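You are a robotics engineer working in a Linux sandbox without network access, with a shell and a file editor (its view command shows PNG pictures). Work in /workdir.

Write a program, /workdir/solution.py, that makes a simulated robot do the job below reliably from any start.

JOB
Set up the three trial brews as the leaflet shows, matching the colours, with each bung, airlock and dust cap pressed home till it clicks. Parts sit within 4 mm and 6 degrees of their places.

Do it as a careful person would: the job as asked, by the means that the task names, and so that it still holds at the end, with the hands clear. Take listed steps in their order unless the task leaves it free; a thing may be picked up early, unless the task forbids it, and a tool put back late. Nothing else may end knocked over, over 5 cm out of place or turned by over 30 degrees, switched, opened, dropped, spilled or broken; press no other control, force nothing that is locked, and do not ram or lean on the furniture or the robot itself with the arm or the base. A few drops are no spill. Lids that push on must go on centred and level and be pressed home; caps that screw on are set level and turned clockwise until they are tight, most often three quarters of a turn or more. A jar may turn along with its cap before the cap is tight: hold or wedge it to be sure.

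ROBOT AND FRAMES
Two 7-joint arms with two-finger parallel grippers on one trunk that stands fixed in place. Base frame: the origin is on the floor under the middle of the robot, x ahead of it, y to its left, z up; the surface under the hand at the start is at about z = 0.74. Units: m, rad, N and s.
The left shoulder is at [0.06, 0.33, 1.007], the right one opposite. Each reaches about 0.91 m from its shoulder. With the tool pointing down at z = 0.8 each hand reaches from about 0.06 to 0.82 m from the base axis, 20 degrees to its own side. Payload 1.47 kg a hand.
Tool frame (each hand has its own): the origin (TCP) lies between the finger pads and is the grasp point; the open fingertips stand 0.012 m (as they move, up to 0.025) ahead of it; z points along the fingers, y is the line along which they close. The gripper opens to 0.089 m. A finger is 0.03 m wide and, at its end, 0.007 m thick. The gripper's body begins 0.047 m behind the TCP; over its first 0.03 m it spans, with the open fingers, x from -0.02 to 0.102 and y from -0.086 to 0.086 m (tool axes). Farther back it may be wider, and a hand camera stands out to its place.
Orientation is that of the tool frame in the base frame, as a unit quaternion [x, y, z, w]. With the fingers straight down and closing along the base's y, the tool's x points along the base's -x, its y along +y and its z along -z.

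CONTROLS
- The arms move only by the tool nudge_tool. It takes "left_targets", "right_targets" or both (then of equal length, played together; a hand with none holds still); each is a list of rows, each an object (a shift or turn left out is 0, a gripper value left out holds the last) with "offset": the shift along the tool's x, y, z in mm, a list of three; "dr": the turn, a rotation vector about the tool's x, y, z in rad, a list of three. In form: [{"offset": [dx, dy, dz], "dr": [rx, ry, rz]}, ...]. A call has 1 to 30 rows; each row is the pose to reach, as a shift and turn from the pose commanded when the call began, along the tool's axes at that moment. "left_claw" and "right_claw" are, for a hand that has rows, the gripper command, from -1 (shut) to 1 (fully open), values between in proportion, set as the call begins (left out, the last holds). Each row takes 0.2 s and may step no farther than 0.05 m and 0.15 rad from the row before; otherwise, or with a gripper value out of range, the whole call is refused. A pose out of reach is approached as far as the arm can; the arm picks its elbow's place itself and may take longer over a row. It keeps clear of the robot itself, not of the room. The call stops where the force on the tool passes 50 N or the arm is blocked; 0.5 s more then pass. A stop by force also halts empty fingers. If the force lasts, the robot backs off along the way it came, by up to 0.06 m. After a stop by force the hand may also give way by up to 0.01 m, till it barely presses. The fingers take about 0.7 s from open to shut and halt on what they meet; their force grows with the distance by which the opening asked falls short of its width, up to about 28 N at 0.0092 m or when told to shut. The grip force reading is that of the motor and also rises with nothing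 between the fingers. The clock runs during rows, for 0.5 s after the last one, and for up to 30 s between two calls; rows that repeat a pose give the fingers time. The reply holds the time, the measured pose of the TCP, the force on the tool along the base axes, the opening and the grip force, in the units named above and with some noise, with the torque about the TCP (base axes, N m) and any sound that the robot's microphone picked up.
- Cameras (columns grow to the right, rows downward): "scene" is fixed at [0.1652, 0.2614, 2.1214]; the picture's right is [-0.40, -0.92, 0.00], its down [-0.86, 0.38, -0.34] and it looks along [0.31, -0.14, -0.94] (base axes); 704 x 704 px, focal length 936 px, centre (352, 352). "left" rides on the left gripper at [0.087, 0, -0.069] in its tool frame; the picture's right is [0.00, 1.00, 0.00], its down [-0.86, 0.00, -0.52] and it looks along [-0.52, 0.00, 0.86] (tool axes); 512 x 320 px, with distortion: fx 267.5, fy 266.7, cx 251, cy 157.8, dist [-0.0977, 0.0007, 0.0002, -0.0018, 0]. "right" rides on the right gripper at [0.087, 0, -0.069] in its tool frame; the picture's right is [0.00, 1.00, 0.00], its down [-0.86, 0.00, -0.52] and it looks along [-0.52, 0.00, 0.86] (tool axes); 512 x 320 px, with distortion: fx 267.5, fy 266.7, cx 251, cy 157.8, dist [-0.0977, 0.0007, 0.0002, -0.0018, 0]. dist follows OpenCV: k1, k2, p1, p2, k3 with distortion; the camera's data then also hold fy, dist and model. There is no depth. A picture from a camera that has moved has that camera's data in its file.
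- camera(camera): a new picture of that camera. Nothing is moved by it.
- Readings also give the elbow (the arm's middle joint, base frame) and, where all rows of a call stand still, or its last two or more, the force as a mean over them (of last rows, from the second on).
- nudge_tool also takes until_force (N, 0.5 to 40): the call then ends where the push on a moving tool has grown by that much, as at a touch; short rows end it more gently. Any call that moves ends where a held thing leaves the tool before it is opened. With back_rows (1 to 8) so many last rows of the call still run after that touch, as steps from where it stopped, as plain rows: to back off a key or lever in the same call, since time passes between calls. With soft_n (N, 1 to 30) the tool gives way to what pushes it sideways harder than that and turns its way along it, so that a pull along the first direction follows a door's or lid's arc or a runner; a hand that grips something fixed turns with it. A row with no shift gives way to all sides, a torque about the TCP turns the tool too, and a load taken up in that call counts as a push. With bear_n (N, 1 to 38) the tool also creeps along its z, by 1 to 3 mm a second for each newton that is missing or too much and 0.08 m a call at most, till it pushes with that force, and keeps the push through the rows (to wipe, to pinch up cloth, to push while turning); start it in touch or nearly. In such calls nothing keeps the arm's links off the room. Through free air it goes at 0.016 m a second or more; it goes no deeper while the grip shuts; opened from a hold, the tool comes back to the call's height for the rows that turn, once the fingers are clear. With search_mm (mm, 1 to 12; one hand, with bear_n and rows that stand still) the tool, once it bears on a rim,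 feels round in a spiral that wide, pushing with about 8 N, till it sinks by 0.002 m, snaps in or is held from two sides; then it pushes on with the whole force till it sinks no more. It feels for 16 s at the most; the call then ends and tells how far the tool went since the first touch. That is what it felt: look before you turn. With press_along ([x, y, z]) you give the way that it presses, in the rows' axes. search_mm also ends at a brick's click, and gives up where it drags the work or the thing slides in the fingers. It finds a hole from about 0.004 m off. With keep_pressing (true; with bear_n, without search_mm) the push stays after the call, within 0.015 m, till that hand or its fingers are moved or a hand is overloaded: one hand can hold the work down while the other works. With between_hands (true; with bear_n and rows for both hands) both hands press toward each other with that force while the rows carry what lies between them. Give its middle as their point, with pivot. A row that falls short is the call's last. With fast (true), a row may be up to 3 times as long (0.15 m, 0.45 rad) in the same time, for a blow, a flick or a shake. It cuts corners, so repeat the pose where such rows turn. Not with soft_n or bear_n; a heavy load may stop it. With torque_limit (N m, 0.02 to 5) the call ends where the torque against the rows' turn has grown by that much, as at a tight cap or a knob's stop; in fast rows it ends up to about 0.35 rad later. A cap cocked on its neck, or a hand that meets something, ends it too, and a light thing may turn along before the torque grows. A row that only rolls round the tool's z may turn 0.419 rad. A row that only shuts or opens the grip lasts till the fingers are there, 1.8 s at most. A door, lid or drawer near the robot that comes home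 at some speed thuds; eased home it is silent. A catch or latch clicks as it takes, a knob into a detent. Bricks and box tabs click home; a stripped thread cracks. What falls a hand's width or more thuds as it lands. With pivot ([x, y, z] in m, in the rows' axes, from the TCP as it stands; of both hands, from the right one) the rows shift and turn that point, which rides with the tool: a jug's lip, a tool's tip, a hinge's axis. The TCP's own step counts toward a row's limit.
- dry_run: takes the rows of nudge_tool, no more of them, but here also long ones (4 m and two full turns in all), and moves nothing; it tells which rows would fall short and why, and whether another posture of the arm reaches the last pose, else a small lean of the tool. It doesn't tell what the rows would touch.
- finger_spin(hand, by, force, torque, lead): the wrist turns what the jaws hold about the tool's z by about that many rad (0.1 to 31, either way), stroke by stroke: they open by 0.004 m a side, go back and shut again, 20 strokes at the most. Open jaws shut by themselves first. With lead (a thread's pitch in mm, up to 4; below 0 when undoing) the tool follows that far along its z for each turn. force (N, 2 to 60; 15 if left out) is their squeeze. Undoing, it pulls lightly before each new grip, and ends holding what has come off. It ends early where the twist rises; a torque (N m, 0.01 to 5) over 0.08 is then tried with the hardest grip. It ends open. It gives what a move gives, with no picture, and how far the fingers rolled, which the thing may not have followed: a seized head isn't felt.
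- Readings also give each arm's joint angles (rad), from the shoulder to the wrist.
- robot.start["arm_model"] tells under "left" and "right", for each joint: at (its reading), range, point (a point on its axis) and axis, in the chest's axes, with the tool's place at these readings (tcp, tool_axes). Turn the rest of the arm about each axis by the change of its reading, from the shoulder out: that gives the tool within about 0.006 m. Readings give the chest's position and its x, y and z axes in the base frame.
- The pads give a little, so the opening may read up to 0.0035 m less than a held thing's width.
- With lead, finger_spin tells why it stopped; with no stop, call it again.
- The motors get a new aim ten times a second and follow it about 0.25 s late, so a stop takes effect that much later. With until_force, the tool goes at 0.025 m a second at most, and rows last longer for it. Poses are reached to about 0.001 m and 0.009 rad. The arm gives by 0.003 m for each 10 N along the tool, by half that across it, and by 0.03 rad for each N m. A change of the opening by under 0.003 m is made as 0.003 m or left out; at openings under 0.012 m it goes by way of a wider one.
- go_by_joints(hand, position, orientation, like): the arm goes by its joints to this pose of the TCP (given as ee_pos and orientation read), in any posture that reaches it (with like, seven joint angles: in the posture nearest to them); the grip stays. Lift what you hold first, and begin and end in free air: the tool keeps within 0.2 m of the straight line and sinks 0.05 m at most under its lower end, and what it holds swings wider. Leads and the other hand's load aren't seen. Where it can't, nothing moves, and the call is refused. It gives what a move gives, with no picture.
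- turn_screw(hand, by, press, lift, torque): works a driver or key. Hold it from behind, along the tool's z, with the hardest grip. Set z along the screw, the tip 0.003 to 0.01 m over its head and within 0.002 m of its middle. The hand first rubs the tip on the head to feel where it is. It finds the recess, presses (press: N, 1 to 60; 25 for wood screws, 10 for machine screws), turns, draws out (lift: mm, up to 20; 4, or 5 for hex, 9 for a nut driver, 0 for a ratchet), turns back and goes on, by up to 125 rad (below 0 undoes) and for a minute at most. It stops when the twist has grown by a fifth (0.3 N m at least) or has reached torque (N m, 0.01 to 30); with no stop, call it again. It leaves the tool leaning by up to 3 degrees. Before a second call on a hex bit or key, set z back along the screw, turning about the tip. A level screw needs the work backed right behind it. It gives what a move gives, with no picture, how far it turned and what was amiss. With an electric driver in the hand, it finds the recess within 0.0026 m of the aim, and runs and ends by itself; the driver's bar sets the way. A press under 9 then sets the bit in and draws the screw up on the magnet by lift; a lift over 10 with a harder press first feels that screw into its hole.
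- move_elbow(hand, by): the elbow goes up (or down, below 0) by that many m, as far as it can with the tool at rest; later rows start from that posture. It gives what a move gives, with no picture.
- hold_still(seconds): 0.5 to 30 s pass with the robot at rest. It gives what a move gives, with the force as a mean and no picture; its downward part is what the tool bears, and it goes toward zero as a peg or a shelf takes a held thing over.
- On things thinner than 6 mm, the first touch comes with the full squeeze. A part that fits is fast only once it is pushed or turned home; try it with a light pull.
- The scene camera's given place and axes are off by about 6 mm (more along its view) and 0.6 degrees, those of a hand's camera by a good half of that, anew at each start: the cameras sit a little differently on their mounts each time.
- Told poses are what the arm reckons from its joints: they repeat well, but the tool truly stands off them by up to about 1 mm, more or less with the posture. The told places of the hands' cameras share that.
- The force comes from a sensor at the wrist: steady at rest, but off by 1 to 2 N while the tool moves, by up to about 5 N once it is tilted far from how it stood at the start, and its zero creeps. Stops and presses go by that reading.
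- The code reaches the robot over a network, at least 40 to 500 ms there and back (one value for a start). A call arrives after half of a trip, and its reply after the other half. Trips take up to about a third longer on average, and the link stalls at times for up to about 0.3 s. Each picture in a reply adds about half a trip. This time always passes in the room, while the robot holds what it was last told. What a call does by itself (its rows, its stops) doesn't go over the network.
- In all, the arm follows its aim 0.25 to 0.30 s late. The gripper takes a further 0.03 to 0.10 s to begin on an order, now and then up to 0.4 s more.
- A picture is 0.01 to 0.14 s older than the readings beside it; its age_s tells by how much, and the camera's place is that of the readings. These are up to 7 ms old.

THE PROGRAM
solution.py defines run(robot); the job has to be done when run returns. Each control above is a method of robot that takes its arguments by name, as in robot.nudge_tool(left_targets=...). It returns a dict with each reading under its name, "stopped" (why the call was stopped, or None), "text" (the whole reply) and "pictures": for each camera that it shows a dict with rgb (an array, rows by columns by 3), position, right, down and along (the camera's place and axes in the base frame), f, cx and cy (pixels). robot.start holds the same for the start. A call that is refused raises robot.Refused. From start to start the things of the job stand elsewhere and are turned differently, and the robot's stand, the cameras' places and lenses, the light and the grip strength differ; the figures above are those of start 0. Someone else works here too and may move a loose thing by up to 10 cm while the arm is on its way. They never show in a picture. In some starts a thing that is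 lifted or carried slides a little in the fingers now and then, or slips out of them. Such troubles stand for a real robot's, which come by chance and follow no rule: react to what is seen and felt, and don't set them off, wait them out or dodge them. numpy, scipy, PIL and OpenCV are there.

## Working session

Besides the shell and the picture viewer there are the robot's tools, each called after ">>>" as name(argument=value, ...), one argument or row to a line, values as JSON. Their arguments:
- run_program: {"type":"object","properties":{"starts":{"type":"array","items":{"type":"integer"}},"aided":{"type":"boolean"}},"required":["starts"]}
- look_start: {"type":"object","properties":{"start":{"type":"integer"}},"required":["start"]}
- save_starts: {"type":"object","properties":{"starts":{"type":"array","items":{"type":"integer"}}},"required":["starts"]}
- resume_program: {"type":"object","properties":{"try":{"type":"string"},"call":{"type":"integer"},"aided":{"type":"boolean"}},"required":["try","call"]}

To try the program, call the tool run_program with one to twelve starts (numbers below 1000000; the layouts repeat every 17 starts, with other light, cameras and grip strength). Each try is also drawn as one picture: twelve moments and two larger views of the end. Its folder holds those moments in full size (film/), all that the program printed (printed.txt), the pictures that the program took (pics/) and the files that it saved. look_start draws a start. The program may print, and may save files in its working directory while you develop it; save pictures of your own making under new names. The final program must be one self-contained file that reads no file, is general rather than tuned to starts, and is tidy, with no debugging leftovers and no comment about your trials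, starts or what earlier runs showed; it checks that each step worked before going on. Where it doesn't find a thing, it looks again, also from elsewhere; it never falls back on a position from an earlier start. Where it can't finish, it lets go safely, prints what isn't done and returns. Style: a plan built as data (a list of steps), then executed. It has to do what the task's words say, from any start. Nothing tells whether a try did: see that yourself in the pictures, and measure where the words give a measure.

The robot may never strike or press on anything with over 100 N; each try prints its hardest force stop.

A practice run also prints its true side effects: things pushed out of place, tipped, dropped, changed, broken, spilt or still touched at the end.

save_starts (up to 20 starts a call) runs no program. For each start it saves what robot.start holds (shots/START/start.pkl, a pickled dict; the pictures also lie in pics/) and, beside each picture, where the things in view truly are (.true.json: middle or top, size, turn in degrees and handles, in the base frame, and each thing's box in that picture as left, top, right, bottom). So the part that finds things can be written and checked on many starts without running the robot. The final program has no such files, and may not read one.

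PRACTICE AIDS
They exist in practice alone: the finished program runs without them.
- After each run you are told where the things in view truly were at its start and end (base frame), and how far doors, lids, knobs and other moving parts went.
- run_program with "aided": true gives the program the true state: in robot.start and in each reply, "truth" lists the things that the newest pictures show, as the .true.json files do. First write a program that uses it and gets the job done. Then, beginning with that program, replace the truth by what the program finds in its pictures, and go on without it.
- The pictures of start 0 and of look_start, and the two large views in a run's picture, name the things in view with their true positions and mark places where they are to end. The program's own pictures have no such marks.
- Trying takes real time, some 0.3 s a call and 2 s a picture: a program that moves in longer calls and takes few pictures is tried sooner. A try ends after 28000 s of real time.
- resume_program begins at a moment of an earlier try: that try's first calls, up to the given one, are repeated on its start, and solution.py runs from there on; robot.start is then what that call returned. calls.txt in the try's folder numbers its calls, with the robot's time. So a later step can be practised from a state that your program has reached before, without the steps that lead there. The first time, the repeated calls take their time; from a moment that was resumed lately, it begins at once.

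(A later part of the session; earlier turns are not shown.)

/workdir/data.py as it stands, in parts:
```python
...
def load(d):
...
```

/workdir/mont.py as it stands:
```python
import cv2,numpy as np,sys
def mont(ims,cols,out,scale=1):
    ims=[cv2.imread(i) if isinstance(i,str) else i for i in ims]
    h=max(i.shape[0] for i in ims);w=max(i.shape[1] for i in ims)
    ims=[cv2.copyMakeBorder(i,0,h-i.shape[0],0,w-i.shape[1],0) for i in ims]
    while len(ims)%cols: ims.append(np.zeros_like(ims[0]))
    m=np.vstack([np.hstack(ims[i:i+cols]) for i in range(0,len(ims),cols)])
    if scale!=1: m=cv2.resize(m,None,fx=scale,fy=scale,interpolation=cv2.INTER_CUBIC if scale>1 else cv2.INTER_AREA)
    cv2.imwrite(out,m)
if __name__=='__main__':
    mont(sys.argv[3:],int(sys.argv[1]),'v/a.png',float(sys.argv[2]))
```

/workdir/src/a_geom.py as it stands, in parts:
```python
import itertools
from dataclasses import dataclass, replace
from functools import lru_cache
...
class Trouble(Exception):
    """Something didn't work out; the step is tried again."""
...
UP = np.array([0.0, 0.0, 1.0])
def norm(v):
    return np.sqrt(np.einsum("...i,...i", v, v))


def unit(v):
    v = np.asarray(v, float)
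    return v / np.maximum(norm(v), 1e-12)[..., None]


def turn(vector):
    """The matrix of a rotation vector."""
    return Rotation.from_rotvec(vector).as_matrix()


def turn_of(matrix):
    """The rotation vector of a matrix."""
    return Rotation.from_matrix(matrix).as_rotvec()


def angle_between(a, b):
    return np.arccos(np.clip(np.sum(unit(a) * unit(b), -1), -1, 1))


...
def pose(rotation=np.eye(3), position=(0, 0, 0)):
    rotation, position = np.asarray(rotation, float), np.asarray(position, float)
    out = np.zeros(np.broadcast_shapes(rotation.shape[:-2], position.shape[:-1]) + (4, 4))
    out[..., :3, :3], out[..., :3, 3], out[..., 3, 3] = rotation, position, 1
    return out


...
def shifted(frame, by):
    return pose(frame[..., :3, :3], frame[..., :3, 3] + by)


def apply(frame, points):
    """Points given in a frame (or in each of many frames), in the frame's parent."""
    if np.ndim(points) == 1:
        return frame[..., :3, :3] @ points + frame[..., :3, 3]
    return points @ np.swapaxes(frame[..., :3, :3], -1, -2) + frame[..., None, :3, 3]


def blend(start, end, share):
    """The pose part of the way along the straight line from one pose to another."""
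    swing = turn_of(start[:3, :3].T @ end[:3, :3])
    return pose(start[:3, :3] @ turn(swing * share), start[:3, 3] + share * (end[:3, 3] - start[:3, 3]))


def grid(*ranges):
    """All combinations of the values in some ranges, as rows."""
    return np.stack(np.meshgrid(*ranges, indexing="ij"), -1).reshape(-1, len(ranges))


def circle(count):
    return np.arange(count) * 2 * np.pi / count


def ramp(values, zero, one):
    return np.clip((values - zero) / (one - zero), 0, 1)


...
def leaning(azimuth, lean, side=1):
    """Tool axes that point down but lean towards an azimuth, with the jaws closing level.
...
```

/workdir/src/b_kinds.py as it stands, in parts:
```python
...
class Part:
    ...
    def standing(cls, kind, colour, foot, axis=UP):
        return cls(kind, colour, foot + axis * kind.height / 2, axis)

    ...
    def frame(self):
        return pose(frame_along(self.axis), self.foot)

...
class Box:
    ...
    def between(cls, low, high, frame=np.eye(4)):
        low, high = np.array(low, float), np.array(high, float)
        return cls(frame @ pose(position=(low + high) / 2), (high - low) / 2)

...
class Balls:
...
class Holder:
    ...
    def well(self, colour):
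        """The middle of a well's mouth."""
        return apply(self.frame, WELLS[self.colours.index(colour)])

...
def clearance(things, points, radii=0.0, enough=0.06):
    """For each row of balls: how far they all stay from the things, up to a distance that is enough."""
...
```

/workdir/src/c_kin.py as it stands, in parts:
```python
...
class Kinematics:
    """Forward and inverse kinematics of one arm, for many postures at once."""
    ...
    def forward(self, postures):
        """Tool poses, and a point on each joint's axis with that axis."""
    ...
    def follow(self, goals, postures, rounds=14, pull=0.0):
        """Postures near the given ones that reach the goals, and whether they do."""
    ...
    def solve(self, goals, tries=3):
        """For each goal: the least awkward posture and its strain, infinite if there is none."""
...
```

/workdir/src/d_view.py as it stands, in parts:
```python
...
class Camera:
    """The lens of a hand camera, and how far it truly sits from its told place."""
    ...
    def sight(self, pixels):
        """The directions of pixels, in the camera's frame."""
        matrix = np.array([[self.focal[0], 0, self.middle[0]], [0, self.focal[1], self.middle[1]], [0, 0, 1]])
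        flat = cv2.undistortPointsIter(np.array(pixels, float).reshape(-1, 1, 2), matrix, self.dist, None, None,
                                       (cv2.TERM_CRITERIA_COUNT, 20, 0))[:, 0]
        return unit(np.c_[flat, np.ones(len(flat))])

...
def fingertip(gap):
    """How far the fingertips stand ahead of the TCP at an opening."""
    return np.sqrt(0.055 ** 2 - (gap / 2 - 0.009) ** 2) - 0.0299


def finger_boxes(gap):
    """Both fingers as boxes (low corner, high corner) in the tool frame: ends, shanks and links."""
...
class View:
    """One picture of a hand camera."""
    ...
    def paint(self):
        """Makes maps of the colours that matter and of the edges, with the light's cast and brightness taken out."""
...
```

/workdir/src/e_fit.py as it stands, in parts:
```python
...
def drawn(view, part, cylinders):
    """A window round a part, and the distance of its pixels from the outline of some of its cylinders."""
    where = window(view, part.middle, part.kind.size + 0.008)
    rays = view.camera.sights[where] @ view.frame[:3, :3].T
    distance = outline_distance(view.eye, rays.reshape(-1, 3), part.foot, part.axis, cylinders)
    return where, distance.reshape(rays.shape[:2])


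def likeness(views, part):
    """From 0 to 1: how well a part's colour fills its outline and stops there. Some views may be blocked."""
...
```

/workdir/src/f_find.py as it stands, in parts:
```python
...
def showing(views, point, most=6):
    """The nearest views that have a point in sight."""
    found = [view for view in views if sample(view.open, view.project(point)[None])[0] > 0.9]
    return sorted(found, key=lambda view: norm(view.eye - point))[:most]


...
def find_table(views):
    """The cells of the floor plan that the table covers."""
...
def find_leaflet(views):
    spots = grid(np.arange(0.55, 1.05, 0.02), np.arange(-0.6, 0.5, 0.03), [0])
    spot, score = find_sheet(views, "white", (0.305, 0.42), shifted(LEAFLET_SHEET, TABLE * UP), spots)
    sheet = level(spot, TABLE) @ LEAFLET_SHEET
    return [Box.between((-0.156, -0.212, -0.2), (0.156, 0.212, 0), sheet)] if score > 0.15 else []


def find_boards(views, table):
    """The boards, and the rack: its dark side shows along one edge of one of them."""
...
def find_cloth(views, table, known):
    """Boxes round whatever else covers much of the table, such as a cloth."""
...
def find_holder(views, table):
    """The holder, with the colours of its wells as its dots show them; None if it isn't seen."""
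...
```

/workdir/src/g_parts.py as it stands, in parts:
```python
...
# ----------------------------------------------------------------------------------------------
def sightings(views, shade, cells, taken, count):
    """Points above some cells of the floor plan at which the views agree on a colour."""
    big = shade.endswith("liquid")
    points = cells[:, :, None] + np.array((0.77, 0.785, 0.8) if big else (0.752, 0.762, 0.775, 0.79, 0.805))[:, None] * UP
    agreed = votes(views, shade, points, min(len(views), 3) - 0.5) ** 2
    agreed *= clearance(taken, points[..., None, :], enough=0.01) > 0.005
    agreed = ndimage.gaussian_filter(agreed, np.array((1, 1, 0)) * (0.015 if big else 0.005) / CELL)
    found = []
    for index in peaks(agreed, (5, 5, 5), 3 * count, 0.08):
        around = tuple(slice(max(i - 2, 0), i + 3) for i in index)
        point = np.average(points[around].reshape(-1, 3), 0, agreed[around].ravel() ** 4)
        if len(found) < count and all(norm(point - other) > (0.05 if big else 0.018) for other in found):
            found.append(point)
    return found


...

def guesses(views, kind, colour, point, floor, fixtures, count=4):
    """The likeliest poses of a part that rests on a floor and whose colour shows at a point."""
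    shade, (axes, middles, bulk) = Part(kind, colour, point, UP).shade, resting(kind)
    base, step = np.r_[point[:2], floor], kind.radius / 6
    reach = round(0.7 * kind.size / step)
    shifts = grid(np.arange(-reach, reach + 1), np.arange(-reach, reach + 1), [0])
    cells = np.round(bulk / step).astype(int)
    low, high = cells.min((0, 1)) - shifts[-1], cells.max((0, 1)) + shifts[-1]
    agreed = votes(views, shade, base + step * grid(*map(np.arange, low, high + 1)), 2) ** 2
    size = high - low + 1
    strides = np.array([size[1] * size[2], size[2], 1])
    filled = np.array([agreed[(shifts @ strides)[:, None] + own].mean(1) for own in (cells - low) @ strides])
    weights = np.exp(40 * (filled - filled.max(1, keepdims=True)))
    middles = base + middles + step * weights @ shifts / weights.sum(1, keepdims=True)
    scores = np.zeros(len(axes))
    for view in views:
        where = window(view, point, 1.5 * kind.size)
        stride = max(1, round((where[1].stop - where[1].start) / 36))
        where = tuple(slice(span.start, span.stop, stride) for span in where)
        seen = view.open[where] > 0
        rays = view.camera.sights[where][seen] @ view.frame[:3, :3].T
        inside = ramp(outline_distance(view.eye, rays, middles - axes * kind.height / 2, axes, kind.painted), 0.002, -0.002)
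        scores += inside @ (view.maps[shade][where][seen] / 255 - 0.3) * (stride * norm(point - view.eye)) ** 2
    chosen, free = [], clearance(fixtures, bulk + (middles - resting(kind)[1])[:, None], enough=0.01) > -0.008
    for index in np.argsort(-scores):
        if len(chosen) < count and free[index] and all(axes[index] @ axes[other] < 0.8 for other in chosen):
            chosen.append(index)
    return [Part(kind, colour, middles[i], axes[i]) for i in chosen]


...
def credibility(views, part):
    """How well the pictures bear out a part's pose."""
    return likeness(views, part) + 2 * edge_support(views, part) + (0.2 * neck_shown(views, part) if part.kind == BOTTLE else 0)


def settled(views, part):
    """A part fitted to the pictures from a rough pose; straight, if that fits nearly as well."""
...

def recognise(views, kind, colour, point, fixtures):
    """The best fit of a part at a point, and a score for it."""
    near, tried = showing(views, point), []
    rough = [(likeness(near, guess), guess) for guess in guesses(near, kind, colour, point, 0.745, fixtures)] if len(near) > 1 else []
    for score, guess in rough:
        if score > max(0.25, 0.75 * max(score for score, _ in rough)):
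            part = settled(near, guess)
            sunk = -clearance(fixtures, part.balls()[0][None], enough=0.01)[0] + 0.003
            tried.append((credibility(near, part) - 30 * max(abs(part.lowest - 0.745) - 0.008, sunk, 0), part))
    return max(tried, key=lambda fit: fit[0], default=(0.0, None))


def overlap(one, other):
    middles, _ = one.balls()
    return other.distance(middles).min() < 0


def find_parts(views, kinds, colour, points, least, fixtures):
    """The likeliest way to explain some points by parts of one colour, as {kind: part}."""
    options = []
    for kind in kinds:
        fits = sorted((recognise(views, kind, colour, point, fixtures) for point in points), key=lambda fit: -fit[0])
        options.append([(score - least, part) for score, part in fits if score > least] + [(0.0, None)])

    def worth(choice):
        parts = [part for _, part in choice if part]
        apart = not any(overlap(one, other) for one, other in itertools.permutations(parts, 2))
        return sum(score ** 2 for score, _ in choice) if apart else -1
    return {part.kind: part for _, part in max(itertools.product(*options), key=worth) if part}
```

```bash
cd /workdir
cat > t2.py <<'E'
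exec(open('data.py').read())
st=pickle.load(open('shots/0/start.pkl','rb'));print(st.keys())
chest=pose(np.array(st['chest axes']).T,st['chest position'])
K=Kinematics(st['arm_model']['right'],chest)
T,p,a=K.forward(np.zeros(7));print(T[0],p[0],a[0],K.low,K.high,sep='\n')
q,s=K.solve(pose(leaning(0.,0.),[0.3,-0.33,1.12])[None]);print(q,s);T,p,a=K.forward(q);print(p[0],a[0])
for s in range(17):
    st=pickle.load(open(f'shots/{s}/start.pkl','rb'));print(s,st['left_ee_pos'],st['right_ee_pos'],st['chest position'],st['left_joint angles'],st['right_joint angles'])
E
python3 t2.py; cat runs/012_start10/out.txt | cut -c1-220 | tail -30
```

```text
dict_keys(['stopped', 'text', 'clock', 'left_ee_pos', 'left_orientation', 'left_force', 'left_ft_torque', 'left_finger_gap', 'left_grip_force', 'left_joint angles', 'left_elbow', 'right_ee_pos', 'right_orientation', 'right_force', 'right_ft_torque', 'right_finger_gap', 'right_grip_force', 'right_joint angles', 'right_elbow', 'chest position', 'chest axes', 'pictures', 'arm_model'])
[[-1.     -0.0001  0.0001 -0.0411]
 [ 0.0001 -1.      0.     -0.3302]
 [ 0.0001  0.      1.      1.8891]
 [ 0.      0.      0.      1.    ]]
[[ 0.0599 -0.3302  1.0069]
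 [ 0.0599 -0.3302  1.0069]
 [ 0.0599 -0.3302  1.2999]
 [ 0.1124 -0.3303  1.2999]
 [ 0.035  -0.3302  1.6423]
 [ 0.035  -0.3302  1.6423]
 [-0.0411 -0.3302  1.7393]]
[[ 0.      0.      1.    ]
 [-0.0001  1.      0.    ]
 [ 0.      0.      1.    ]
 [-0.      1.     -0.    ]
 [ 0.      0.      1.    ]
 [ 0.      1.      0.    ]
 [ 0.0001  0.      1.    ]]
[-2.8543 -1.8246 -2.8543  0.1476 -2.8543 -1.4581 -2.8543]
[2.8543 1.8595 2.8543 2.959  2.8543 2.9067 2.8543]
[[ 0.0904 -0.7787 -0.0499  2.2391 -0.0352  1.6804  0.0511]] [0.0014]
[[ 0.0599 -0.3302  1.0069]
 [ 0.0599 -0.3302  1.0069]
 [-0.1451 -0.3488  1.2155]
 [-0.1076 -0.3481  1.2523]
 [ 0.224  -0.3338  1.3667]
 [ 0.224  -0.3338  1.3667]
 [ 0.3    -0.33    1.2698]] [[ 0.      0.      1.    ]
 [-0.0904  0.9959  0.    ]
 [-0.6995 -0.0634  0.7119]
 [-0.0549  0.9979  0.035 ]
 [ 0.9927  0.0507  0.1094]
 [-0.051   0.9987 -0.    ]
 [-0.     -0.     -1.    ]]
0 [0.4362, 0.1536, 1.04] [0.3547, -0.166, 1.0941] [-0.0001, -0.0002, 1.0069] [0.7, -0.222, -0.236, 2.058, -0.052, 1.3, -2.658] [1.107, -0.538, -0.436, 2.119, -0.218, 1.518, -2.403]
1 [0.4224, 0.1887, 1.0411] [0.2812, -0.5236, 1.013] [0.0001, -0.0, 1.0071] [0.681, -0.318, -0.265, 2.138, -0.086, 1.311, -2.693] [-0.757, -0.641, 0.03, 2.471, 0.019, 1.311, 2.403]
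2 [0.4441, 0.1294, 1.03] [0.4398, -0.2391, 1.0889] [0.0, -0.0001, 1.007] [0.899, -0.166, -0.386, 2.025, -0.065, 1.272, -2.606] [1.649, -0.73, -0.963, 1.953, -0.581, 1.646, -2.36]
3 [0.3895, 0.0401, 1.0922] [0.2859, -0.6607, 1.071] [-0.0002, 0.0001, 1.0072] [0.569, -0.134, 0.14, 1.827, 0.019, 1.447, -2.436] [-0.586, -0.283, -0.332, 2.018, -0.089, 1.395, 2.253]
4 [0.4587, 0.1985, 1.0846] [0.4145, -0.2055, 1.0434] [0.0, 0.0001, 1.007] [1.11, -0.269, -0.682, 1.915, -0.169, 1.438, -2.674] [1.398, -0.581, -0.827, 2.154, -0.421, 1.417, -2.412]
5 [0.3892, 0.042, 1.0868] [0.3829, -0.3087, 1.1004] [-0.0001, -0.0, 1.0069] [0.569, -0.14, 0.138, 1.848, 0.019, 1.433, -2.44] [1.162, -0.777, -0.689, 2.108, -0.464, 1.667, -2.562]
6 [0.4459, 0.124, 0.991] [0.3267, -0.6294, 1.0167] [-0.0001, -0.0001, 1.0068] [0.705, -0.124, -0.206, 2.105, -0.028, 1.159, -2.628] [-0.333, -0.29, -0.454, 2.164, -0.133, 1.241, 2.414]
7 [0.3708, 0.125, 1.0875] [0.3952, -0.2404, 1.0744] [-0.0001, 0.0001, 1.007] [1.065, -0.391, -0.384, 2.049, -0.143, 1.459, -2.419] [1.328, -0.689, -0.745, 2.136, -0.449, 1.553, -2.424]
8 [0.4294, 0.1721, 1.0579] [0.3987, -0.2358, 1.0995] [0.0003, -0.0001, 1.0069] [0.689, -0.272, -0.248, 2.053, -0.068, 1.354, -2.677] [1.354, -0.668, -0.738, 2.054, -0.431, 1.602, -2.426]
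9 [0.4594, 0.0518, 1.0134] [0.4073, -0.3389, 1.0835] [0.0002, -0.0001, 1.007] [0.482, 0.031, 0.129, 1.869, -0.003, 1.241, -2.531] [-1.147, -0.71, 0.764, 2.103, 0.469, 1.593, 2.632]
10 [0.3866, 0.0632, 1.0586] [0.387, -0.368, 1.0657] [0.0001, -0.0, 1.007] [0.581, -0.197, 0.094, 1.988, 0.019, 1.349, -2.473] [-1.11, -0.731, 0.688, 2.21, 0.438, 1.541, 2.567]
11 [0.4605, 0.047, 1.0164] [0.4274, -0.4711, 1.0007] [0.0, 0.0, 1.0069] [0.478, 0.044, 0.14, 1.848, -0.007, 1.25, -2.522] [-1.255, -0.403, 0.775, 2.218, 0.295, 1.232, 2.517]
12 [0.5063, 0.1068, 1.002] [0.5561, -0.3268, 1.0194] [0.0001, 0.0, 1.0068] [0.086, 0.084, 0.393, 1.848, -0.033, 1.216, -2.655] [1.85, -0.625, -1.494, 1.782, -0.627, 1.442, -2.674]
13 [0.3523, 0.1704, 1.0997] [0.4161, -0.2028, 1.0224] [0.0, -0.0, 1.0069] [1.019, -0.532, -0.377, 2.112, -0.187, 1.531, -2.442] [1.395, -0.56, -0.848, 2.201, -0.421, 1.354, -2.416]
14 [0.5815, 0.2885, 1.0142] [0.4194, -0.1953, 1.028] [-0.0002, 0.0, 1.007] [2.082, -0.571, -1.682, 1.686, -0.576, 1.414, -2.665] [1.405, -0.531, -0.848, 2.171, -0.4, 1.358, -2.423]
15 [0.5045, 0.1058, 1.0094] [0.4002, -0.2324, 1.0529] [-0.0001, 0.0, 1.0071] [0.089, 0.077, 0.391, 1.834, -0.031, 1.237, -2.653] [1.333, -0.67, -0.775, 2.183, -0.452, 1.482, -2.419]
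16 [0.4353, 0.1562, 1.0618] [0.4849, -0.2457, 1.0037] [-0.0001, -0.0, 1.007] [0.7, -0.229, -0.236, 2.004, -0.054, 1.361, -2.662] [1.663, -0.581, -1.211, 2.058, -0.555, 1.347, -2.491]
   truth bored bung [0.495, -0.036, 0.904] 3
   truth bored bung [0.555, -0.097, 0.889] 0
   truth airlock [0.555, -0.097, 0.919] 0
   truth dust cap [0.555, -0.097, 0.954] 0
stay right 239.2 [0.4954, -0.0348, 0.915] F [-3.9, -1.8, 13.7] M [-0.12, 0.23, 0.02] gap 0.0292 27.7 stop None [] {}
   truth trial bottle [0.491, -0.035, 0.822] 2
   truth trial bottle [0.555, -0.097, 0.821] 0
   truth bored bung [0.494, -0.035, 0.893] 3
   truth bored bung [0.555, -0.097, 0.889] 0
   truth airlock [0.555, -0.097, 0.919] 0
   truth dust cap [0.555, -0.097, 0.954] 0
claw right 241.2 [0.4951, -0.0347, 0.915] F [0.4, -0.1, 0.0] M [0.01, 0.05, 0.02] gap 0.0444 0.1 stop None [] {}
line right 243.3 [0.4956, -0.0369, 1.0259] F [0.3, -0.2, -0.5] M [0.02, 0.04, 0.0] gap 0.0444 0.1 stop None [] {}
   truth trial bottle [0.489, -0.035, 0.821] 0
   truth trial bottle [0.555, -0.097, 0.821] 0
   truth bored bung [0.489, -0.035, 0.892] 1
   truth bored bung [0.555, -0.097, 0.889] 0
   truth airlock [0.555, -0.097, 0.919] 0
   truth dust cap [0.555, -0.097, 0.954] 0
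go right 246.3 [0.4495, -0.3498, 1.0306] F [-0.1, 0.1, 0.0] M [-0.02, -0.01, 0.02] gap 0.0444 0.1 stop None [] {}
still right 247.5 [0.4496, -0.3498, 1.0306] F [0.3, 0.1, -0.1] M [-0.02, 0.04, 0.01] gap 0.0444 0.0 stop None [] {}
go right 249.2 [0.4612, -0.4018, 0.8299] F [-0.2, -0.1, -0.2] M [0.01, -0.02, 0.0] gap 0.0444 0.0 stop None [] {}
still right 250.4 [0.4613, -0.4019, 0.8303] F [-0.1, 0.1, -0.1] M [-0.01, -0.02, 0.0] gap 0.0444 0.0 stop None [] {}
line right 252.3 [0.4612, -0.4019, 0.7663] F [-0.1, 0.0, 0.1] M [0.0, -0.02, 0.0] gap 0.0444 0.0 stop None [] {}
claw right 253.7 [0.4607, -0.4023, 0.7664] F [0.2, 0.0, 0.0] M [-0.01, 0.0, 0.0] gap 0.0297 27.7 stop None [] {}
line right 258.1 [0.4606, -0.4028, 1.0162] F [0.2, -0.3, -0.2] M [0.04, 0.03, 0.01] gap 0.0297 28.0 stop None [] {}
(array([[-0.45786986,  0.28808077,  0.16997417,  2.95905   , -1.11209912,
        -1.45806   , -0.12532971],
       [ 0.37512408,  0.41323002,  0.03281373,  2.60383078, -0.41842384,
        -1.45125537,  0.03872392]]), array([       inf, 0.88701788]))
```

```bash
cd /workdir && cat > src/h_arm.py <<'E'
# ----------------------------------------------------------------------------------------------
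# Moving an arm
# ----------------------------------------------------------------------------------------------
WIDE_OPEN = 0.089
TRAVEL_MARGIN = 0.04
GRIPPER_BOXES = (((-0.021, -0.05, -0.075), (0.021, 0.05, -0.043)), ((-0.038, -0.05, -0.15), (0.038, 0.05, -0.075)),
                 ((-0.058, -0.017, -0.114), (-0.03, 0.017, -0.078)))
GRIPPER_BALLS = ((0.093, 0, -0.079, 0.026), (0.07, 0, -0.096, 0.016), (0.05, 0, -0.11, 0.016), (0, -0.05, -0.165, 0.02),
                 (0, 0, -0.17, 0.048), (0, 0, -0.21, 0.048), (0, 0, -0.25, 0.048), (0, 0, -0.28, 0.05))


@lru_cache
def hand_balls(millimetres):
    """Balls (x, y, z, radius) that cover the hand at an opening, in the tool frame."""
    boxes = finger_boxes(millimetres / 1000) + list(GRIPPER_BOXES)
    covers = [(0.009, 0.0), (0.014, 0.001), (0.02, 0.003), (0.03, 0.004)] * 2 + [(0.03, 0.008)] * 3
    return np.vstack([grid(*(np.linspace(a, b, 2 + int((b - a) / spacing)) for a, b in zip(*box)), [radius])
                      for box, (spacing, radius) in zip(boxes, covers)] + [GRIPPER_BALLS])


def hand_room(things, tools, gap, enough, tips_only=False):
    """How far the hand stays from some things at each of many poses."""
    balls = hand_balls(round(1000 * gap))
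    balls = balls[balls[:, 3] == 0] if tips_only else balls
    return np.concatenate([clearance(things, apply(tools[i:i + 200], balls[:, :3]), balls[:, 3], enough)
                           for i in range(0, len(tools), 200)] + [[]])


class Arm:
    """One arm with its gripper and camera."""

    def __init__(self, robot, readings, hand):
        self.robot, self.readings, self.hand = robot, readings, hand
        chest = pose(np.array(readings["chest axes"]).T, readings["chest position"])
        self.kinematics = Kinematics(readings["arm_model"][hand], chest)
        self.camera = Camera(readings["pictures"][hand], self.tool)
        self.parked = self.kinematics.solve(pose(leaning(0.0, 0.0), self.kinematics.shoulder + (0.22, 0, 0.12))[None])[0][0]
        self.held = None            # the part in the jaws, in the tool frame
        self.clicks = 0

    @property
    def tool(self):
        return pose(Rotation.from_quat(self.read("orientation")).as_matrix(), self.read("ee_pos"))

    @property
    def posture(self):
        return np.array(self.read("joint angles"))

    @property
    def gap(self):
        return min(max(self.read("finger_gap"), 0.0), WIDE_OPEN)

    def read(self, name):
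        return self.readings[f"{self.hand}_{name}"]

    def call(self, control, **arguments):
        """Runs a control and takes up its readings. Returns why it was stopped, if it was."""
        try:
            reply = getattr(self.robot, control)(**arguments)
        except self.robot.Refused as refusal:
            raise Trouble(f"a move was refused ({refusal})") from refusal
        self.readings.update(reply)
        self.clicks += (reply.get("heard") or "").count("snap")
        if self.held and "left the tool" in (reply.get("stopped") or ""):
            lost, self.held = self.held, None
            raise Trouble(f"the {lost} slipped out of the fingers")
        return reply.get("stopped")

    def nudge(self, rows, **options):
        return self.call("nudge_tool", **{f"{self.hand}_targets": rows}, **options)

    def jaws(self, gap):
        self.nudge([{"offset": [0, 0, 0]}], **{f"{self.hand}_claw": float(np.clip(2 * gap / WIDE_OPEN - 1, -1, 1))})

    def line(self, goal, step=0.02, **options):
        """Goes straight towards a pose. Returns why it was stopped, if it was."""
        change = np.linalg.inv(self.tool) @ goal
        shift, swing = change[:3, 3], turn_of(change[:3, :3])
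        count = int(np.clip(np.ceil(max(norm(shift) / step, norm(swing) / 0.1)), 1, 30))
        return self.nudge([{"offset": (1000 * share * shift).tolist(), "dr": (share * swing).tolist()}
                           for share in np.arange(1, count + 1) / count], **options)

    def move(self, goal, within=0.001, step=0.02):
        """Goes straight to a pose through free air."""
        for _ in range(3):
            stopped = self.line(goal, step)
            if stopped:
                raise Trouble(f"the hand was stopped ({stopped})")
            if norm(self.tool[:3, 3] - goal[:3, 3]) < within:
                return

    def bear_down(self, force, rows):
        self.nudge([{"offset": [0, 0, 0]}] * rows, bear_n=force, press_along=(-UP @ self.tool[:3, :3]).tolist())

    def view(self):
        """The picture in the latest readings."""
        return View(self.camera, self.readings["pictures"][self.hand], self.tool, self.gap)

    def look(self):
        self.call("hold_still", seconds=0.5)
        self.call("camera", camera=self.hand)
        view = self.view()
        view.paint()
        return view

    def links(self, postures):
        """Tool poses, and balls that cover the arm from the elbow to the wrist."""
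        tools, points, axes = self.kinematics.forward(postures)
        elbow, wrist = points[:, 3], points[:, 5]
        middles = [elbow + share * (wrist - elbow) for share in (0, 0.25, 0.5, 0.75)]
        middles += [wrist + side * 0.05 * axes[:, 5] for side in (-1, 1)]
        return tools, np.stack(middles, 1), np.array([0.085, 0.08, 0.07, 0.07, 0.068, 0.068])

    def body(self):
        """The whole arm as something to keep clear of."""
        tools, middles, radii = self.links(self.posture)
        upper = np.linspace(self.kinematics.shoulder, middles[0, 0], 4)
        hand = apply(tools[0], np.array([[0, 0, -0.02], [0.03, 0, -0.1], [0, 0, -0.19], [0, 0, -0.27]]))
        return Balls(np.vstack([middles[0], upper, hand]), np.r_[radii, [0.09] * 4, 0.09, 0.1, 0.07, 0.07])

    def room(self, postures, things):
        """Tool poses, and how far the arm, the hand and what it holds stay from some things."""
        tools, middles, radii = self.links(postures)
        rooms = [clearance(things, middles, radii), hand_room(things, tools, self.gap, 0.06)]
        if self.held:
            middles, radii = self.held.balls()
            rooms.append(clearance(things, apply(tools, middles), radii))
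        return tools, np.min(rooms, 0)

    def waypoints(self, start, goal):
        """Postures through which a way between two postures may lead."""
        ends, random = self.kinematics.forward([start, goal])[0], np.random.default_rng(round(self.readings["clock"]))
        tools, seeds = [], []
        for share, rise, back in itertools.product((0, 0.25, 0.5, 0.75, 1), (0.05, 0.13, 0.24), (0, 0.25)):
            tool = blend(*ends, share)
            towards = (self.kinematics.shoulder - tool[:3, 3]) * (1, 1, 0)
            tools.append(shifted(tool, rise * UP + back * (towards + random.normal(0, 0.05, 3))))
            seeds.append(start + share * (goal - start))
        postures, reached = self.kinematics.follow(np.array(tools), seeds)
        return np.vstack([postures[reached], self.parked])

    def route(self, goal, things):
        """Postures that lead to a goal clear of some things, with an open bottle kept about upright."""
        nodes = np.vstack([self.posture, goal, self.waypoints(self.posture, goal)])
        ends, rooms = self.room(nodes[:2], things)

        def leans(tools):
            return angle_between(tools[:, :3, :3] @ self.held.axis, UP) if self.held and self.held.kind.liquid else np.zeros(1)

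        def passable(start, end):
            tools, room = self.room(np.linspace(start, end, 4 + int(np.abs(end - start).max() / 0.05)), things)
            away = norm(tools[:, None, :3, 3] - ends[:, :3, 3])
            needed = np.minimum((np.minimum(rooms - 0.002, 0.7 * rooms) + 0.25 * away).min(1), TRAVEL_MARGIN)
            return np.all(room >= needed) and leans(tools).max() <= leans(ends).max() + 0.4

        lengths, checked = cdist(nodes, nodes) + 0.3, set()
        for _ in range(150):
            distances, onward = dijkstra(lengths, indices=1, return_predecessors=True)
            if np.isinf(distances[0]):
                break
            path = [0]
            while path[-1] != 1:
                path.append(onward[path[-1]])
            for i, j in zip(path, path[1:]):
                if (i, j) not in checked and not passable(nodes[i], nodes[j]):
                    lengths[i, j] = lengths[j, i] = np.inf
                    break
                checked.add((i, j))
            else:
                return nodes[path[1:]]
        raise Trouble("there is no clear way for the arm")

    def swing(self, goal):
        """Goes by the joints to a posture, in several legs where the tool would sag or stray."""
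        tools = self.kinematics.forward(np.linspace(self.posture, goal, 21))[0]
        places = tools[:, :3, 3]
        strays = norm(places - np.linspace(places[0], places[-1], len(places))).max() > 0.12
        if strays or places[:, 2].min() < places[(0, -1), 2].min() - 0.03:
            self.swing((self.posture + goal) / 2)
            return self.swing(goal)
        stopped = self.call("go_by_joints", hand=self.hand, position=places[-1].tolist(), like=goal.tolist(),
                            orientation=Rotation.from_matrix(tools[-1, :3, :3]).as_quat().tolist())
        if stopped:
            raise Trouble(f"the arm was stopped ({stopped})")

    def travel(self, goal, things):
        if np.abs(goal - self.posture).max() > 0.01:
            for posture in self.route(goal, things):
                self.swing(posture)


E
cat > src/i_scene.py <<'E'
# ----------------------------------------------------------------------------------------------
# What is known of the table
# ----------------------------------------------------------------------------------------------
CREDIBLE = 0.7                                                      # the least credibility of a part


def masked(view, parts, behind):
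    """A copy of a view without what some parts cover of a point's surroundings."""
    view = copy.copy(view)
    view.open = view.open.copy()
    for part in parts:
        if norm(part.middle - view.eye) < norm(behind - view.eye):
            where, distance = drawn(view, part, part.kind.solid)
            view.open[where] *= distance > 0.002
    return view


class Scene:
    def __init__(self, arms):
        self.bases = [Balls(arm.kinematics.shoulder - np.arange(0, 0.3, 0.05)[:, None] * UP, np.full(6, 0.085))
                      for arm in arms]
        self.floor = [Box.between((0.15, -1, 0), (1.5, 1, 0.92))]  # until the table has been seen
        self.fixtures = [Box.between((0.85, -1, 0), (1.5, 1, 1.01))]
        self.leaflet, self.cloth, self.table, self.holder = [], [], None, None
        self.loose = {}             # by kind and colour
        self.placed = {colour: [] for colour in COLOURS}

    def brew(self, colour):
        """What stands in a well so far, as one part."""
        return Part.standing(BREW_WITH[self.placed[colour][-1]], colour, self.holder.well(colour) - BOTTLE.sinks * UP)

    def parts(self, without=None):
        """The loose parts and the brews, but for one given by its kind and colour."""
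        parts = list(self.loose.values()) + [self.brew(colour) for colour in COLOURS if self.placed[colour]]
        return [part for part in parts if not without or (part.kind, part.colour) != (without.kind, without.colour)]

    def furniture(self):
        return self.bases + self.fixtures + self.leaflet + self.cloth + ([self.holder.box()] if self.holder else [])

    def missing(self):
        return [(kind, colour) for kind in KINDS for colour in COLOURS
                if (kind, colour) not in self.loose and kind not in self.placed[colour]]

    def take_in(self, views):
        """Finds everything anew in views of the whole table."""
        if self.table is None:
            table = find_table(views)
            (_, right, _), (back, left, _) = FLOOR_PLAN[table].min(0), FLOOR_PLAN[table].max(0)
            boards = find_boards(views, table)
            self.floor = [Box.between((-0.1, -1.5, 0), (1.5, 1.5, TABLE))] + boards[:2]
            self.fixtures = boards[2:] + [Box.between((back + 0.01, -2, 0), (2, 2, 2.5)),
                                          Box.between((-1, left + 0.03, 0), (2, 2, 2.5)),
                                          Box.between((-1, -2, 0), (2, right - 0.03, 2.5))]
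            self.table = table
        self.leaflet = find_leaflet(views) or self.leaflet
        holder = find_holder(views, self.table)
        self.holder = holder or self.holder
        if self.holder:
            self.cloth = find_cloth(views, self.table, self.floor[1:] + self.leaflet + [self.holder.box()])
            self.loose = {}
            self.search(views)
        if not holder:
            raise Trouble("the holder is not in sight")

    def search(self, views):
        """Looks in some views for the parts whose place isn't known."""
        cells = FLOOR_PLAN[np.ix_(self.table.any(1), self.table.any(0))]
        solid = self.leaflet + [self.holder.box()]
        for group, colour in itertools.product((KINDS[:1], KINDS[1:]), COLOURS):
            kinds = [kind for kind in group if (kind, colour) in self.missing()]
            if kinds:
                taken = self.floor[1:] + self.furniture() + [part for part in self.parts()
                                                             if part.colour == colour or part.kind.liquid]
                points = sightings(views, colour + " liquid" * kinds[0].liquid, cells, taken, 3 * len(kinds) + 1)
                for part in find_parts(views, kinds, colour, points, solid):
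                    self.loose[part.kind, colour] = part

    def of(self, views, part):
        """The views that show a part, without what stands before it."""
        others = self.parts(without=part)
        return showing([masked(view, others, part.middle) for view in showing(views, part.middle)], part.middle)

    def review(self, views, wanted):
        """Fits a part and its neighbours to new views, and looks for those that are no longer there."""
        gone = False
        for key, part in list(self.loose.items()):
            near = self.of(views, part) if norm(part.middle - wanted.middle) < 0.16 else []
            if part is wanted or len(near) > 2:
                fits = [settled(near, part)] if near else []
                if part is wanted and near:
                    fits += [settled(near, guess) for guess in guesses(near, part.kind, part.colour, part.middle, [])[:2]]
                score, fit = max(((credibility(near, fit), fit) for fit in fits), key=lambda fit: fit[0], default=(0, None))
                if score > CREDIBLE:
                    self.loose[key] = fit
                else:
                    del self.loose[key]
                    gone = True
        if gone:
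            self.search(views)


E
python3 - <<'E'
s=open('/workdir/src/a_geom.py').read()
s=s.replace("import itertools\n","import copy\nimport itertools\n")
open('/workdir/src/a_geom.py','w').write(s)
s=open('/workdir/src/g_parts.py').read()
s=s.replace("def guesses(views, kind, colour, point, floor, fixtures, count=4):","def guesses(views, kind, colour, point, fixtures, count=4):")
s=s.replace("base, step = np.r_[point[:2], floor], kind.radius / 6","base, step = np.r_[point[:2], FLOOR], kind.radius / 6")
s=s.replace("def sightings(","FLOOR = (TABLE + BOARD_TOP) / 2\n\n\ndef sightings(")
a=s.index("def recognise(")
s=s[:a]+'''def overlap(one, other):
    middles, _ = one.balls()
    return other.distance(middles).min() < 0


def candidates(views, kind, colour, points, fixtures):
    """Fits of a part at the likeliest of some points, each with its score."""
    rough, found = [], []
    for point in points:
        near = showing(views, point)
        if len(near) > 1:
            rough += [(likeness(near, guess), near, guess) for guess in guesses(near, kind, colour, point, fixtures)]
    rough.sort(key=lambda guess: -guess[0])
    for score, near, guess in rough[:6]:
        if score > max(0.2, 0.5 * rough[0][0]):
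            part = settled(near, guess)
            sunk = 0.003 - clearance(fixtures, part.balls()[0][None], enough=0.01)[0]
            found.append((credibility(near, part) - 30 * max(abs(part.lowest - FLOOR) - 0.008, sunk, 0), part))
    return found


def find_parts(views, kinds, colour, points, fixtures):
    """The parts of one colour that best explain some points."""
    options = [[fit for fit in candidates(views, kind, colour, points, fixtures) if fit[0] > CREDIBLE] + [(0.0, None)]
               for kind in kinds]

    def worth(choice):
        parts = [part for _, part in choice if part]
        apart = not any(overlap(one, other) for one, other in itertools.permutations(parts, 2))
        return sum((score - 0.5) ** 2 for score, part in choice if part) if apart else -1
    return [part for _, part in max(itertools.product(*options), key=worth) if part]


'''
s=s.replace("FLOOR = (TABLE + BOARD_TOP) / 2\n","FLOOR = (TABLE + BOARD_TOP) / 2\nCREDIBLE = 0.7                                                      # the least credibility of a part\n")
open('/workdir/src/g_parts.py','w').write(s)
s=open('/workdir/src/i_scene.py').read()
s=s.replace("CREDIBLE = 0.7                                                      # the least credibility of a part\n\n\n","")
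open('/workdir/src/i_scene.py','w').write(s)
E
cat > src/j_plan.py <<'E'
# ----------------------------------------------------------------------------------------------
# Planning how to take, set down and see a part
# ----------------------------------------------------------------------------------------------
SPINS = pose(turn(circle(24)[:, None] * UP))
OPENINGS = ((0.016, 0.0), (0.008, 0.7))                             # wider than the part, and the cost of that
TOUCHING = 0.0015                                                   # the least room for the hand
HOVER = 0.075                                                       # how far over its goal the hand stops to look
PRESSING_GAP = 0.022


@dataclass(eq=False)
class Hold:
    tool: np.ndarray        # in the part's frame
    width: float
    use: int
    cost: float
    family: tuple           # holds that differ only by a shift


@dataclass(eq=False)
class Reach:
    """A tool pose, and how an arm gets there: from a posture, straight along a way."""
    arm: Arm
    tool: np.ndarray
    way: np.ndarray         # from the goal back to where it begins
    posture: np.ndarray
    opening: float
    cost: float
    hold: Hold = None


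def contact(tools, grip):
    """For tool poses round a part's axis: how long a line the pads touch of a cylinder, and the height of its middle."""
    low, high, radius, _ = grip
    heights = np.arange(low + 0.0005, high, 0.001)
    points = apply(np.linalg.inv(tools), grid((-0.004, 0.004), [0], heights))
    depth = fingertip(2 * radius) - points[..., 2]
    touched = ((np.abs(points[..., 0]) < 0.016) & (depth > 0) & (depth < 0.034)).reshape(len(tools), 2, -1).all(1)
    return 0.001 * touched.sum(1), touched @ heights / np.maximum(touched.sum(1), 1)


@lru_cache
def holds(kind):
    """The ways in which the jaws can hold a kind of part."""
    found, below = [], Part.standing(BELOW[kind], "", (kind.sinks - BELOW[kind].height) * UP)
    whole = Part.standing(kind, "", np.zeros(3))
    for grip, degrees, side, aside in itertools.product(kind.grips, range(0, 181, 15), (1, -1), np.arange(-0.012, 0.013, 0.004)):
        low, high, radius, use = grip
        axes = leaning(0.0, np.radians(degrees), side)
        tools = pose(axes, grid([aside], [0], np.arange(low - 0.02, high + 0.02, 0.001)) - axes[:, 2] * (fingertip(2 * radius) - 0.015))
        length, middle = contact(tools, grip)
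        cost = (1.5 * (1 - np.minimum(length / min(high - low, 0.024), 1)) + 15 * np.abs(middle - (low + high) / 2)
                + 20 * abs(aside) + 0.5 * (degrees / 90) ** 2 + 0.2 * (side < 0))
        possible = (length > 0.0055) & (hand_room([whole], tools, 2 * radius + 0.008, 0.01) > TOUCHING)
        seats = possible & (hand_room([below], tools, 2 * radius, 0.01) > TOUCHING) & (degrees <= 90) & (use != FOR_SHIFTING)
        for chosen, own_use in ((seats, use), (possible & (use != FOR_UPRIGHT) & ~seats.any(), FOR_SHIFTING)):
            ranked = np.flatnonzero(chosen)[np.argsort(cost[chosen])]
            for index in ranked[:1].tolist() + [i for i in ranked if i - ranked[0] in (-4, 4, -12, 12)]:
                found.append(Hold(tools[index], 2 * radius, own_use, cost[index], (low, degrees, side)))
    if kind.height < WIDE_OPEN - 0.01:
        for side, aside, depth in itertools.product((1, -1), (-0.008, 0, 0.008), (0.006, 0.011)):
            axes = np.array([[0, 0, 1], [side, 0, 0], [0, side, 0]])
            tool = pose(axes, whole.middle - axes @ (aside, 0, fingertip(kind.height) - depth))
            found.append(Hold(tool, kind.height, FOR_SHIFTING, 1.2 + 30 * abs(aside) - 30 * depth, ("ends", side)))
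    return found


@lru_cache
def presses(kind):
    """Tool poses, in a part's frame, with the fingertips on the middle of its top."""
    leans = np.radians((0, 15, 30, 45))
    return [Hold(pose(axes, kind.height * UP - axes @ (-0.016 * (lean > 0), 0, fingertip(PRESSING_GAP))), PRESSING_GAP,
                 FOR_ALL, 2 * lean + 0.3 * (lean > 0), (lean,)) for lean, axes in zip(leans, leaning(0.0, leans))]


def rate(arm, tools, ways, width, opening, things, floor, close):
    """The costs of tool poses (infinite where they can't be reached) and the postures at the start of their ways.

    The hand keeps well clear of the things, and just clear of the floor and what is close to it on purpose."""
    costs, postures = np.zeros(len(tools)), np.zeros((len(tools), 7))

    def judge(test):
        alive = np.flatnonzero(np.isfinite(costs))
        if len(alive):
            costs[alive] += test(alive)

    def penalty(room, ample):
        return np.where(room > TOUCHING, ramp(room, ample, TOUCHING) ** 2, np.inf)

    def reachable(alive):
        there, strain = arm.kinematics.solve(tools[alive], 2)
        postures[alive], reached = arm.kinematics.follow(shifted(tools[alive], ways[alive]), there, 6)
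        room = np.minimum(*(clearance(things + floor, *arm.links(ends)[1:]) for ends in (there, postures[alive])))
        return np.where(reached, strain + arm.kinematics.strain(postures[alive]) / 2, np.inf) + penalty(room, 0.04)

    def along_way(alive):
        poses = [shifted(tools[alive], share * ways[alive]) for share in (0, 0.2, 0.5, 1)]
        return (2 * penalty(np.min([hand_room(things, at, opening, 0.012) for at in poses], 0), 0.012)
                + penalty(np.min([hand_room(floor + close, at, opening, 0.004) for at in poses], 0), 0.0035))

    judge(lambda alive: np.where((tools[alive, 2, 2] < 0.05) & (np.abs(tools[alive, 2, 1]) < 0.55), 2 * np.abs(tools[alive, 2, 1]), np.inf))
    judge(lambda alive: penalty(hand_room(floor, tools[alive], width, 0.004, tips_only=True), 0.0035))
    judge(lambda alive: 0.5 * penalty(hand_room(things, tools[alive], opening, 0.008, tips_only=True), 0.008))
    judge(reachable)
    judge(along_way)
    return costs, postures


def reaches(arm, frames, options, things, floor, close, straight_up=False, openings=OPENINGS):
    """The best way to reach each of some holds on a part that may be at any of some frames, the best first."""
    best = {}
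    for width, (spare, extra) in itertools.product({hold.width for hold in options}, openings):
        own = [hold for hold in options if hold.width == width and not (hold in best and best[hold].cost < hold.cost + extra + 1)]
        if not own:
            continue
        tools = (frames @ np.array([hold.tool for hold in own])[:, None]).reshape(-1, 4, 4)
        across = tools[:, :3, 1]
        ways = HOVER * (np.tile(UP, (len(tools), 1)) if straight_up else unit(UP - across * across[:, 2:]))
        opening = min(width + spare, WIDE_OPEN)
        costs, postures = rate(arm, tools, ways, width, opening, things, floor, close)
        costs += 0.1 * norm(postures - arm.posture)
        for row, hold in enumerate(own):
            i = row * len(frames) + costs[row * len(frames):(row + 1) * len(frames)].argmin()
            if costs[i] + hold.cost + extra < (best[hold].cost if hold in best else np.inf):
                best[hold] = Reach(arm, tools[i], ways[i], postures[i], opening, costs[i] + hold.cost + extra, hold)
    return sorted(best.values(), key=lambda reach: reach.cost)


def best_of_families(found, count=2):
    chosen = []
    for reach in found:
        if sum(other.hold.family == reach.hold.family for other in chosen) < count:
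            chosen.append(reach)
    return chosen


def viewpoints(arm, point, distance, things, blockers):
    """Postures from which the camera has a point in plain sight, with their costs and the directions of sight."""
    if arm.held and arm.held.kind.liquid:
        axis = arm.tool[:3, :3] @ arm.held.axis
        axes = SPINS[:, :3, :3] @ turn(unit(np.cross(axis, UP)) * angle_between(axis, UP)) @ arm.tool[:3, :3]
    else:
        axes = leaning(*grid(circle(12), np.radians((-20, 0, 25, 50, 70))).T)
    spots = np.array([(0.5, 0.36), (0.25, 0.36), (0.75, 0.36), (0.5, 0.2)])
    sights = arm.camera.sight(spots * arm.camera.shape[::-1]) @ arm.camera.on_tool[:3, :3].T
    eye, lengths = arm.camera.on_tool[:3, 3], np.linspace(0.1, 1, 12)[:, None, None]
    if arm.held:
        sights = sights[arm.held.distance(eye + distance * lengths * sights).min(0) > 0.018]
    targets = np.vstack([eye + far * sights for far in (distance, distance + 0.07)])
    tools = pose(axes[:, None], point - np.einsum("aij,tj->ati", axes, targets)).reshape(-1, 4, 4)
    rays = point - apply(tools, eye)
    slant = angle_between(rays, -UP)
    postures, costs = arm.kinematics.solve(tools, 2)
    costs += 8 * (norm(rays) - distance) + 3 * (slant - 0.7) ** 2 + np.where(slant > 1.1, np.inf, 0)
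    costs += 2 * ramp(clearance(blockers, np.moveaxis(point - rays * (0.1 + 0.9 * lengths), 0, 1), enough=0.012), 0.012, 0)
    usable = np.flatnonzero(costs < 6)
    usable = usable[arm.room(postures[usable], things)[1] > 0.03] if len(usable) else usable
    return postures[usable], costs[usable], unit(rays[usable])


E
```

```text
(no output)
```

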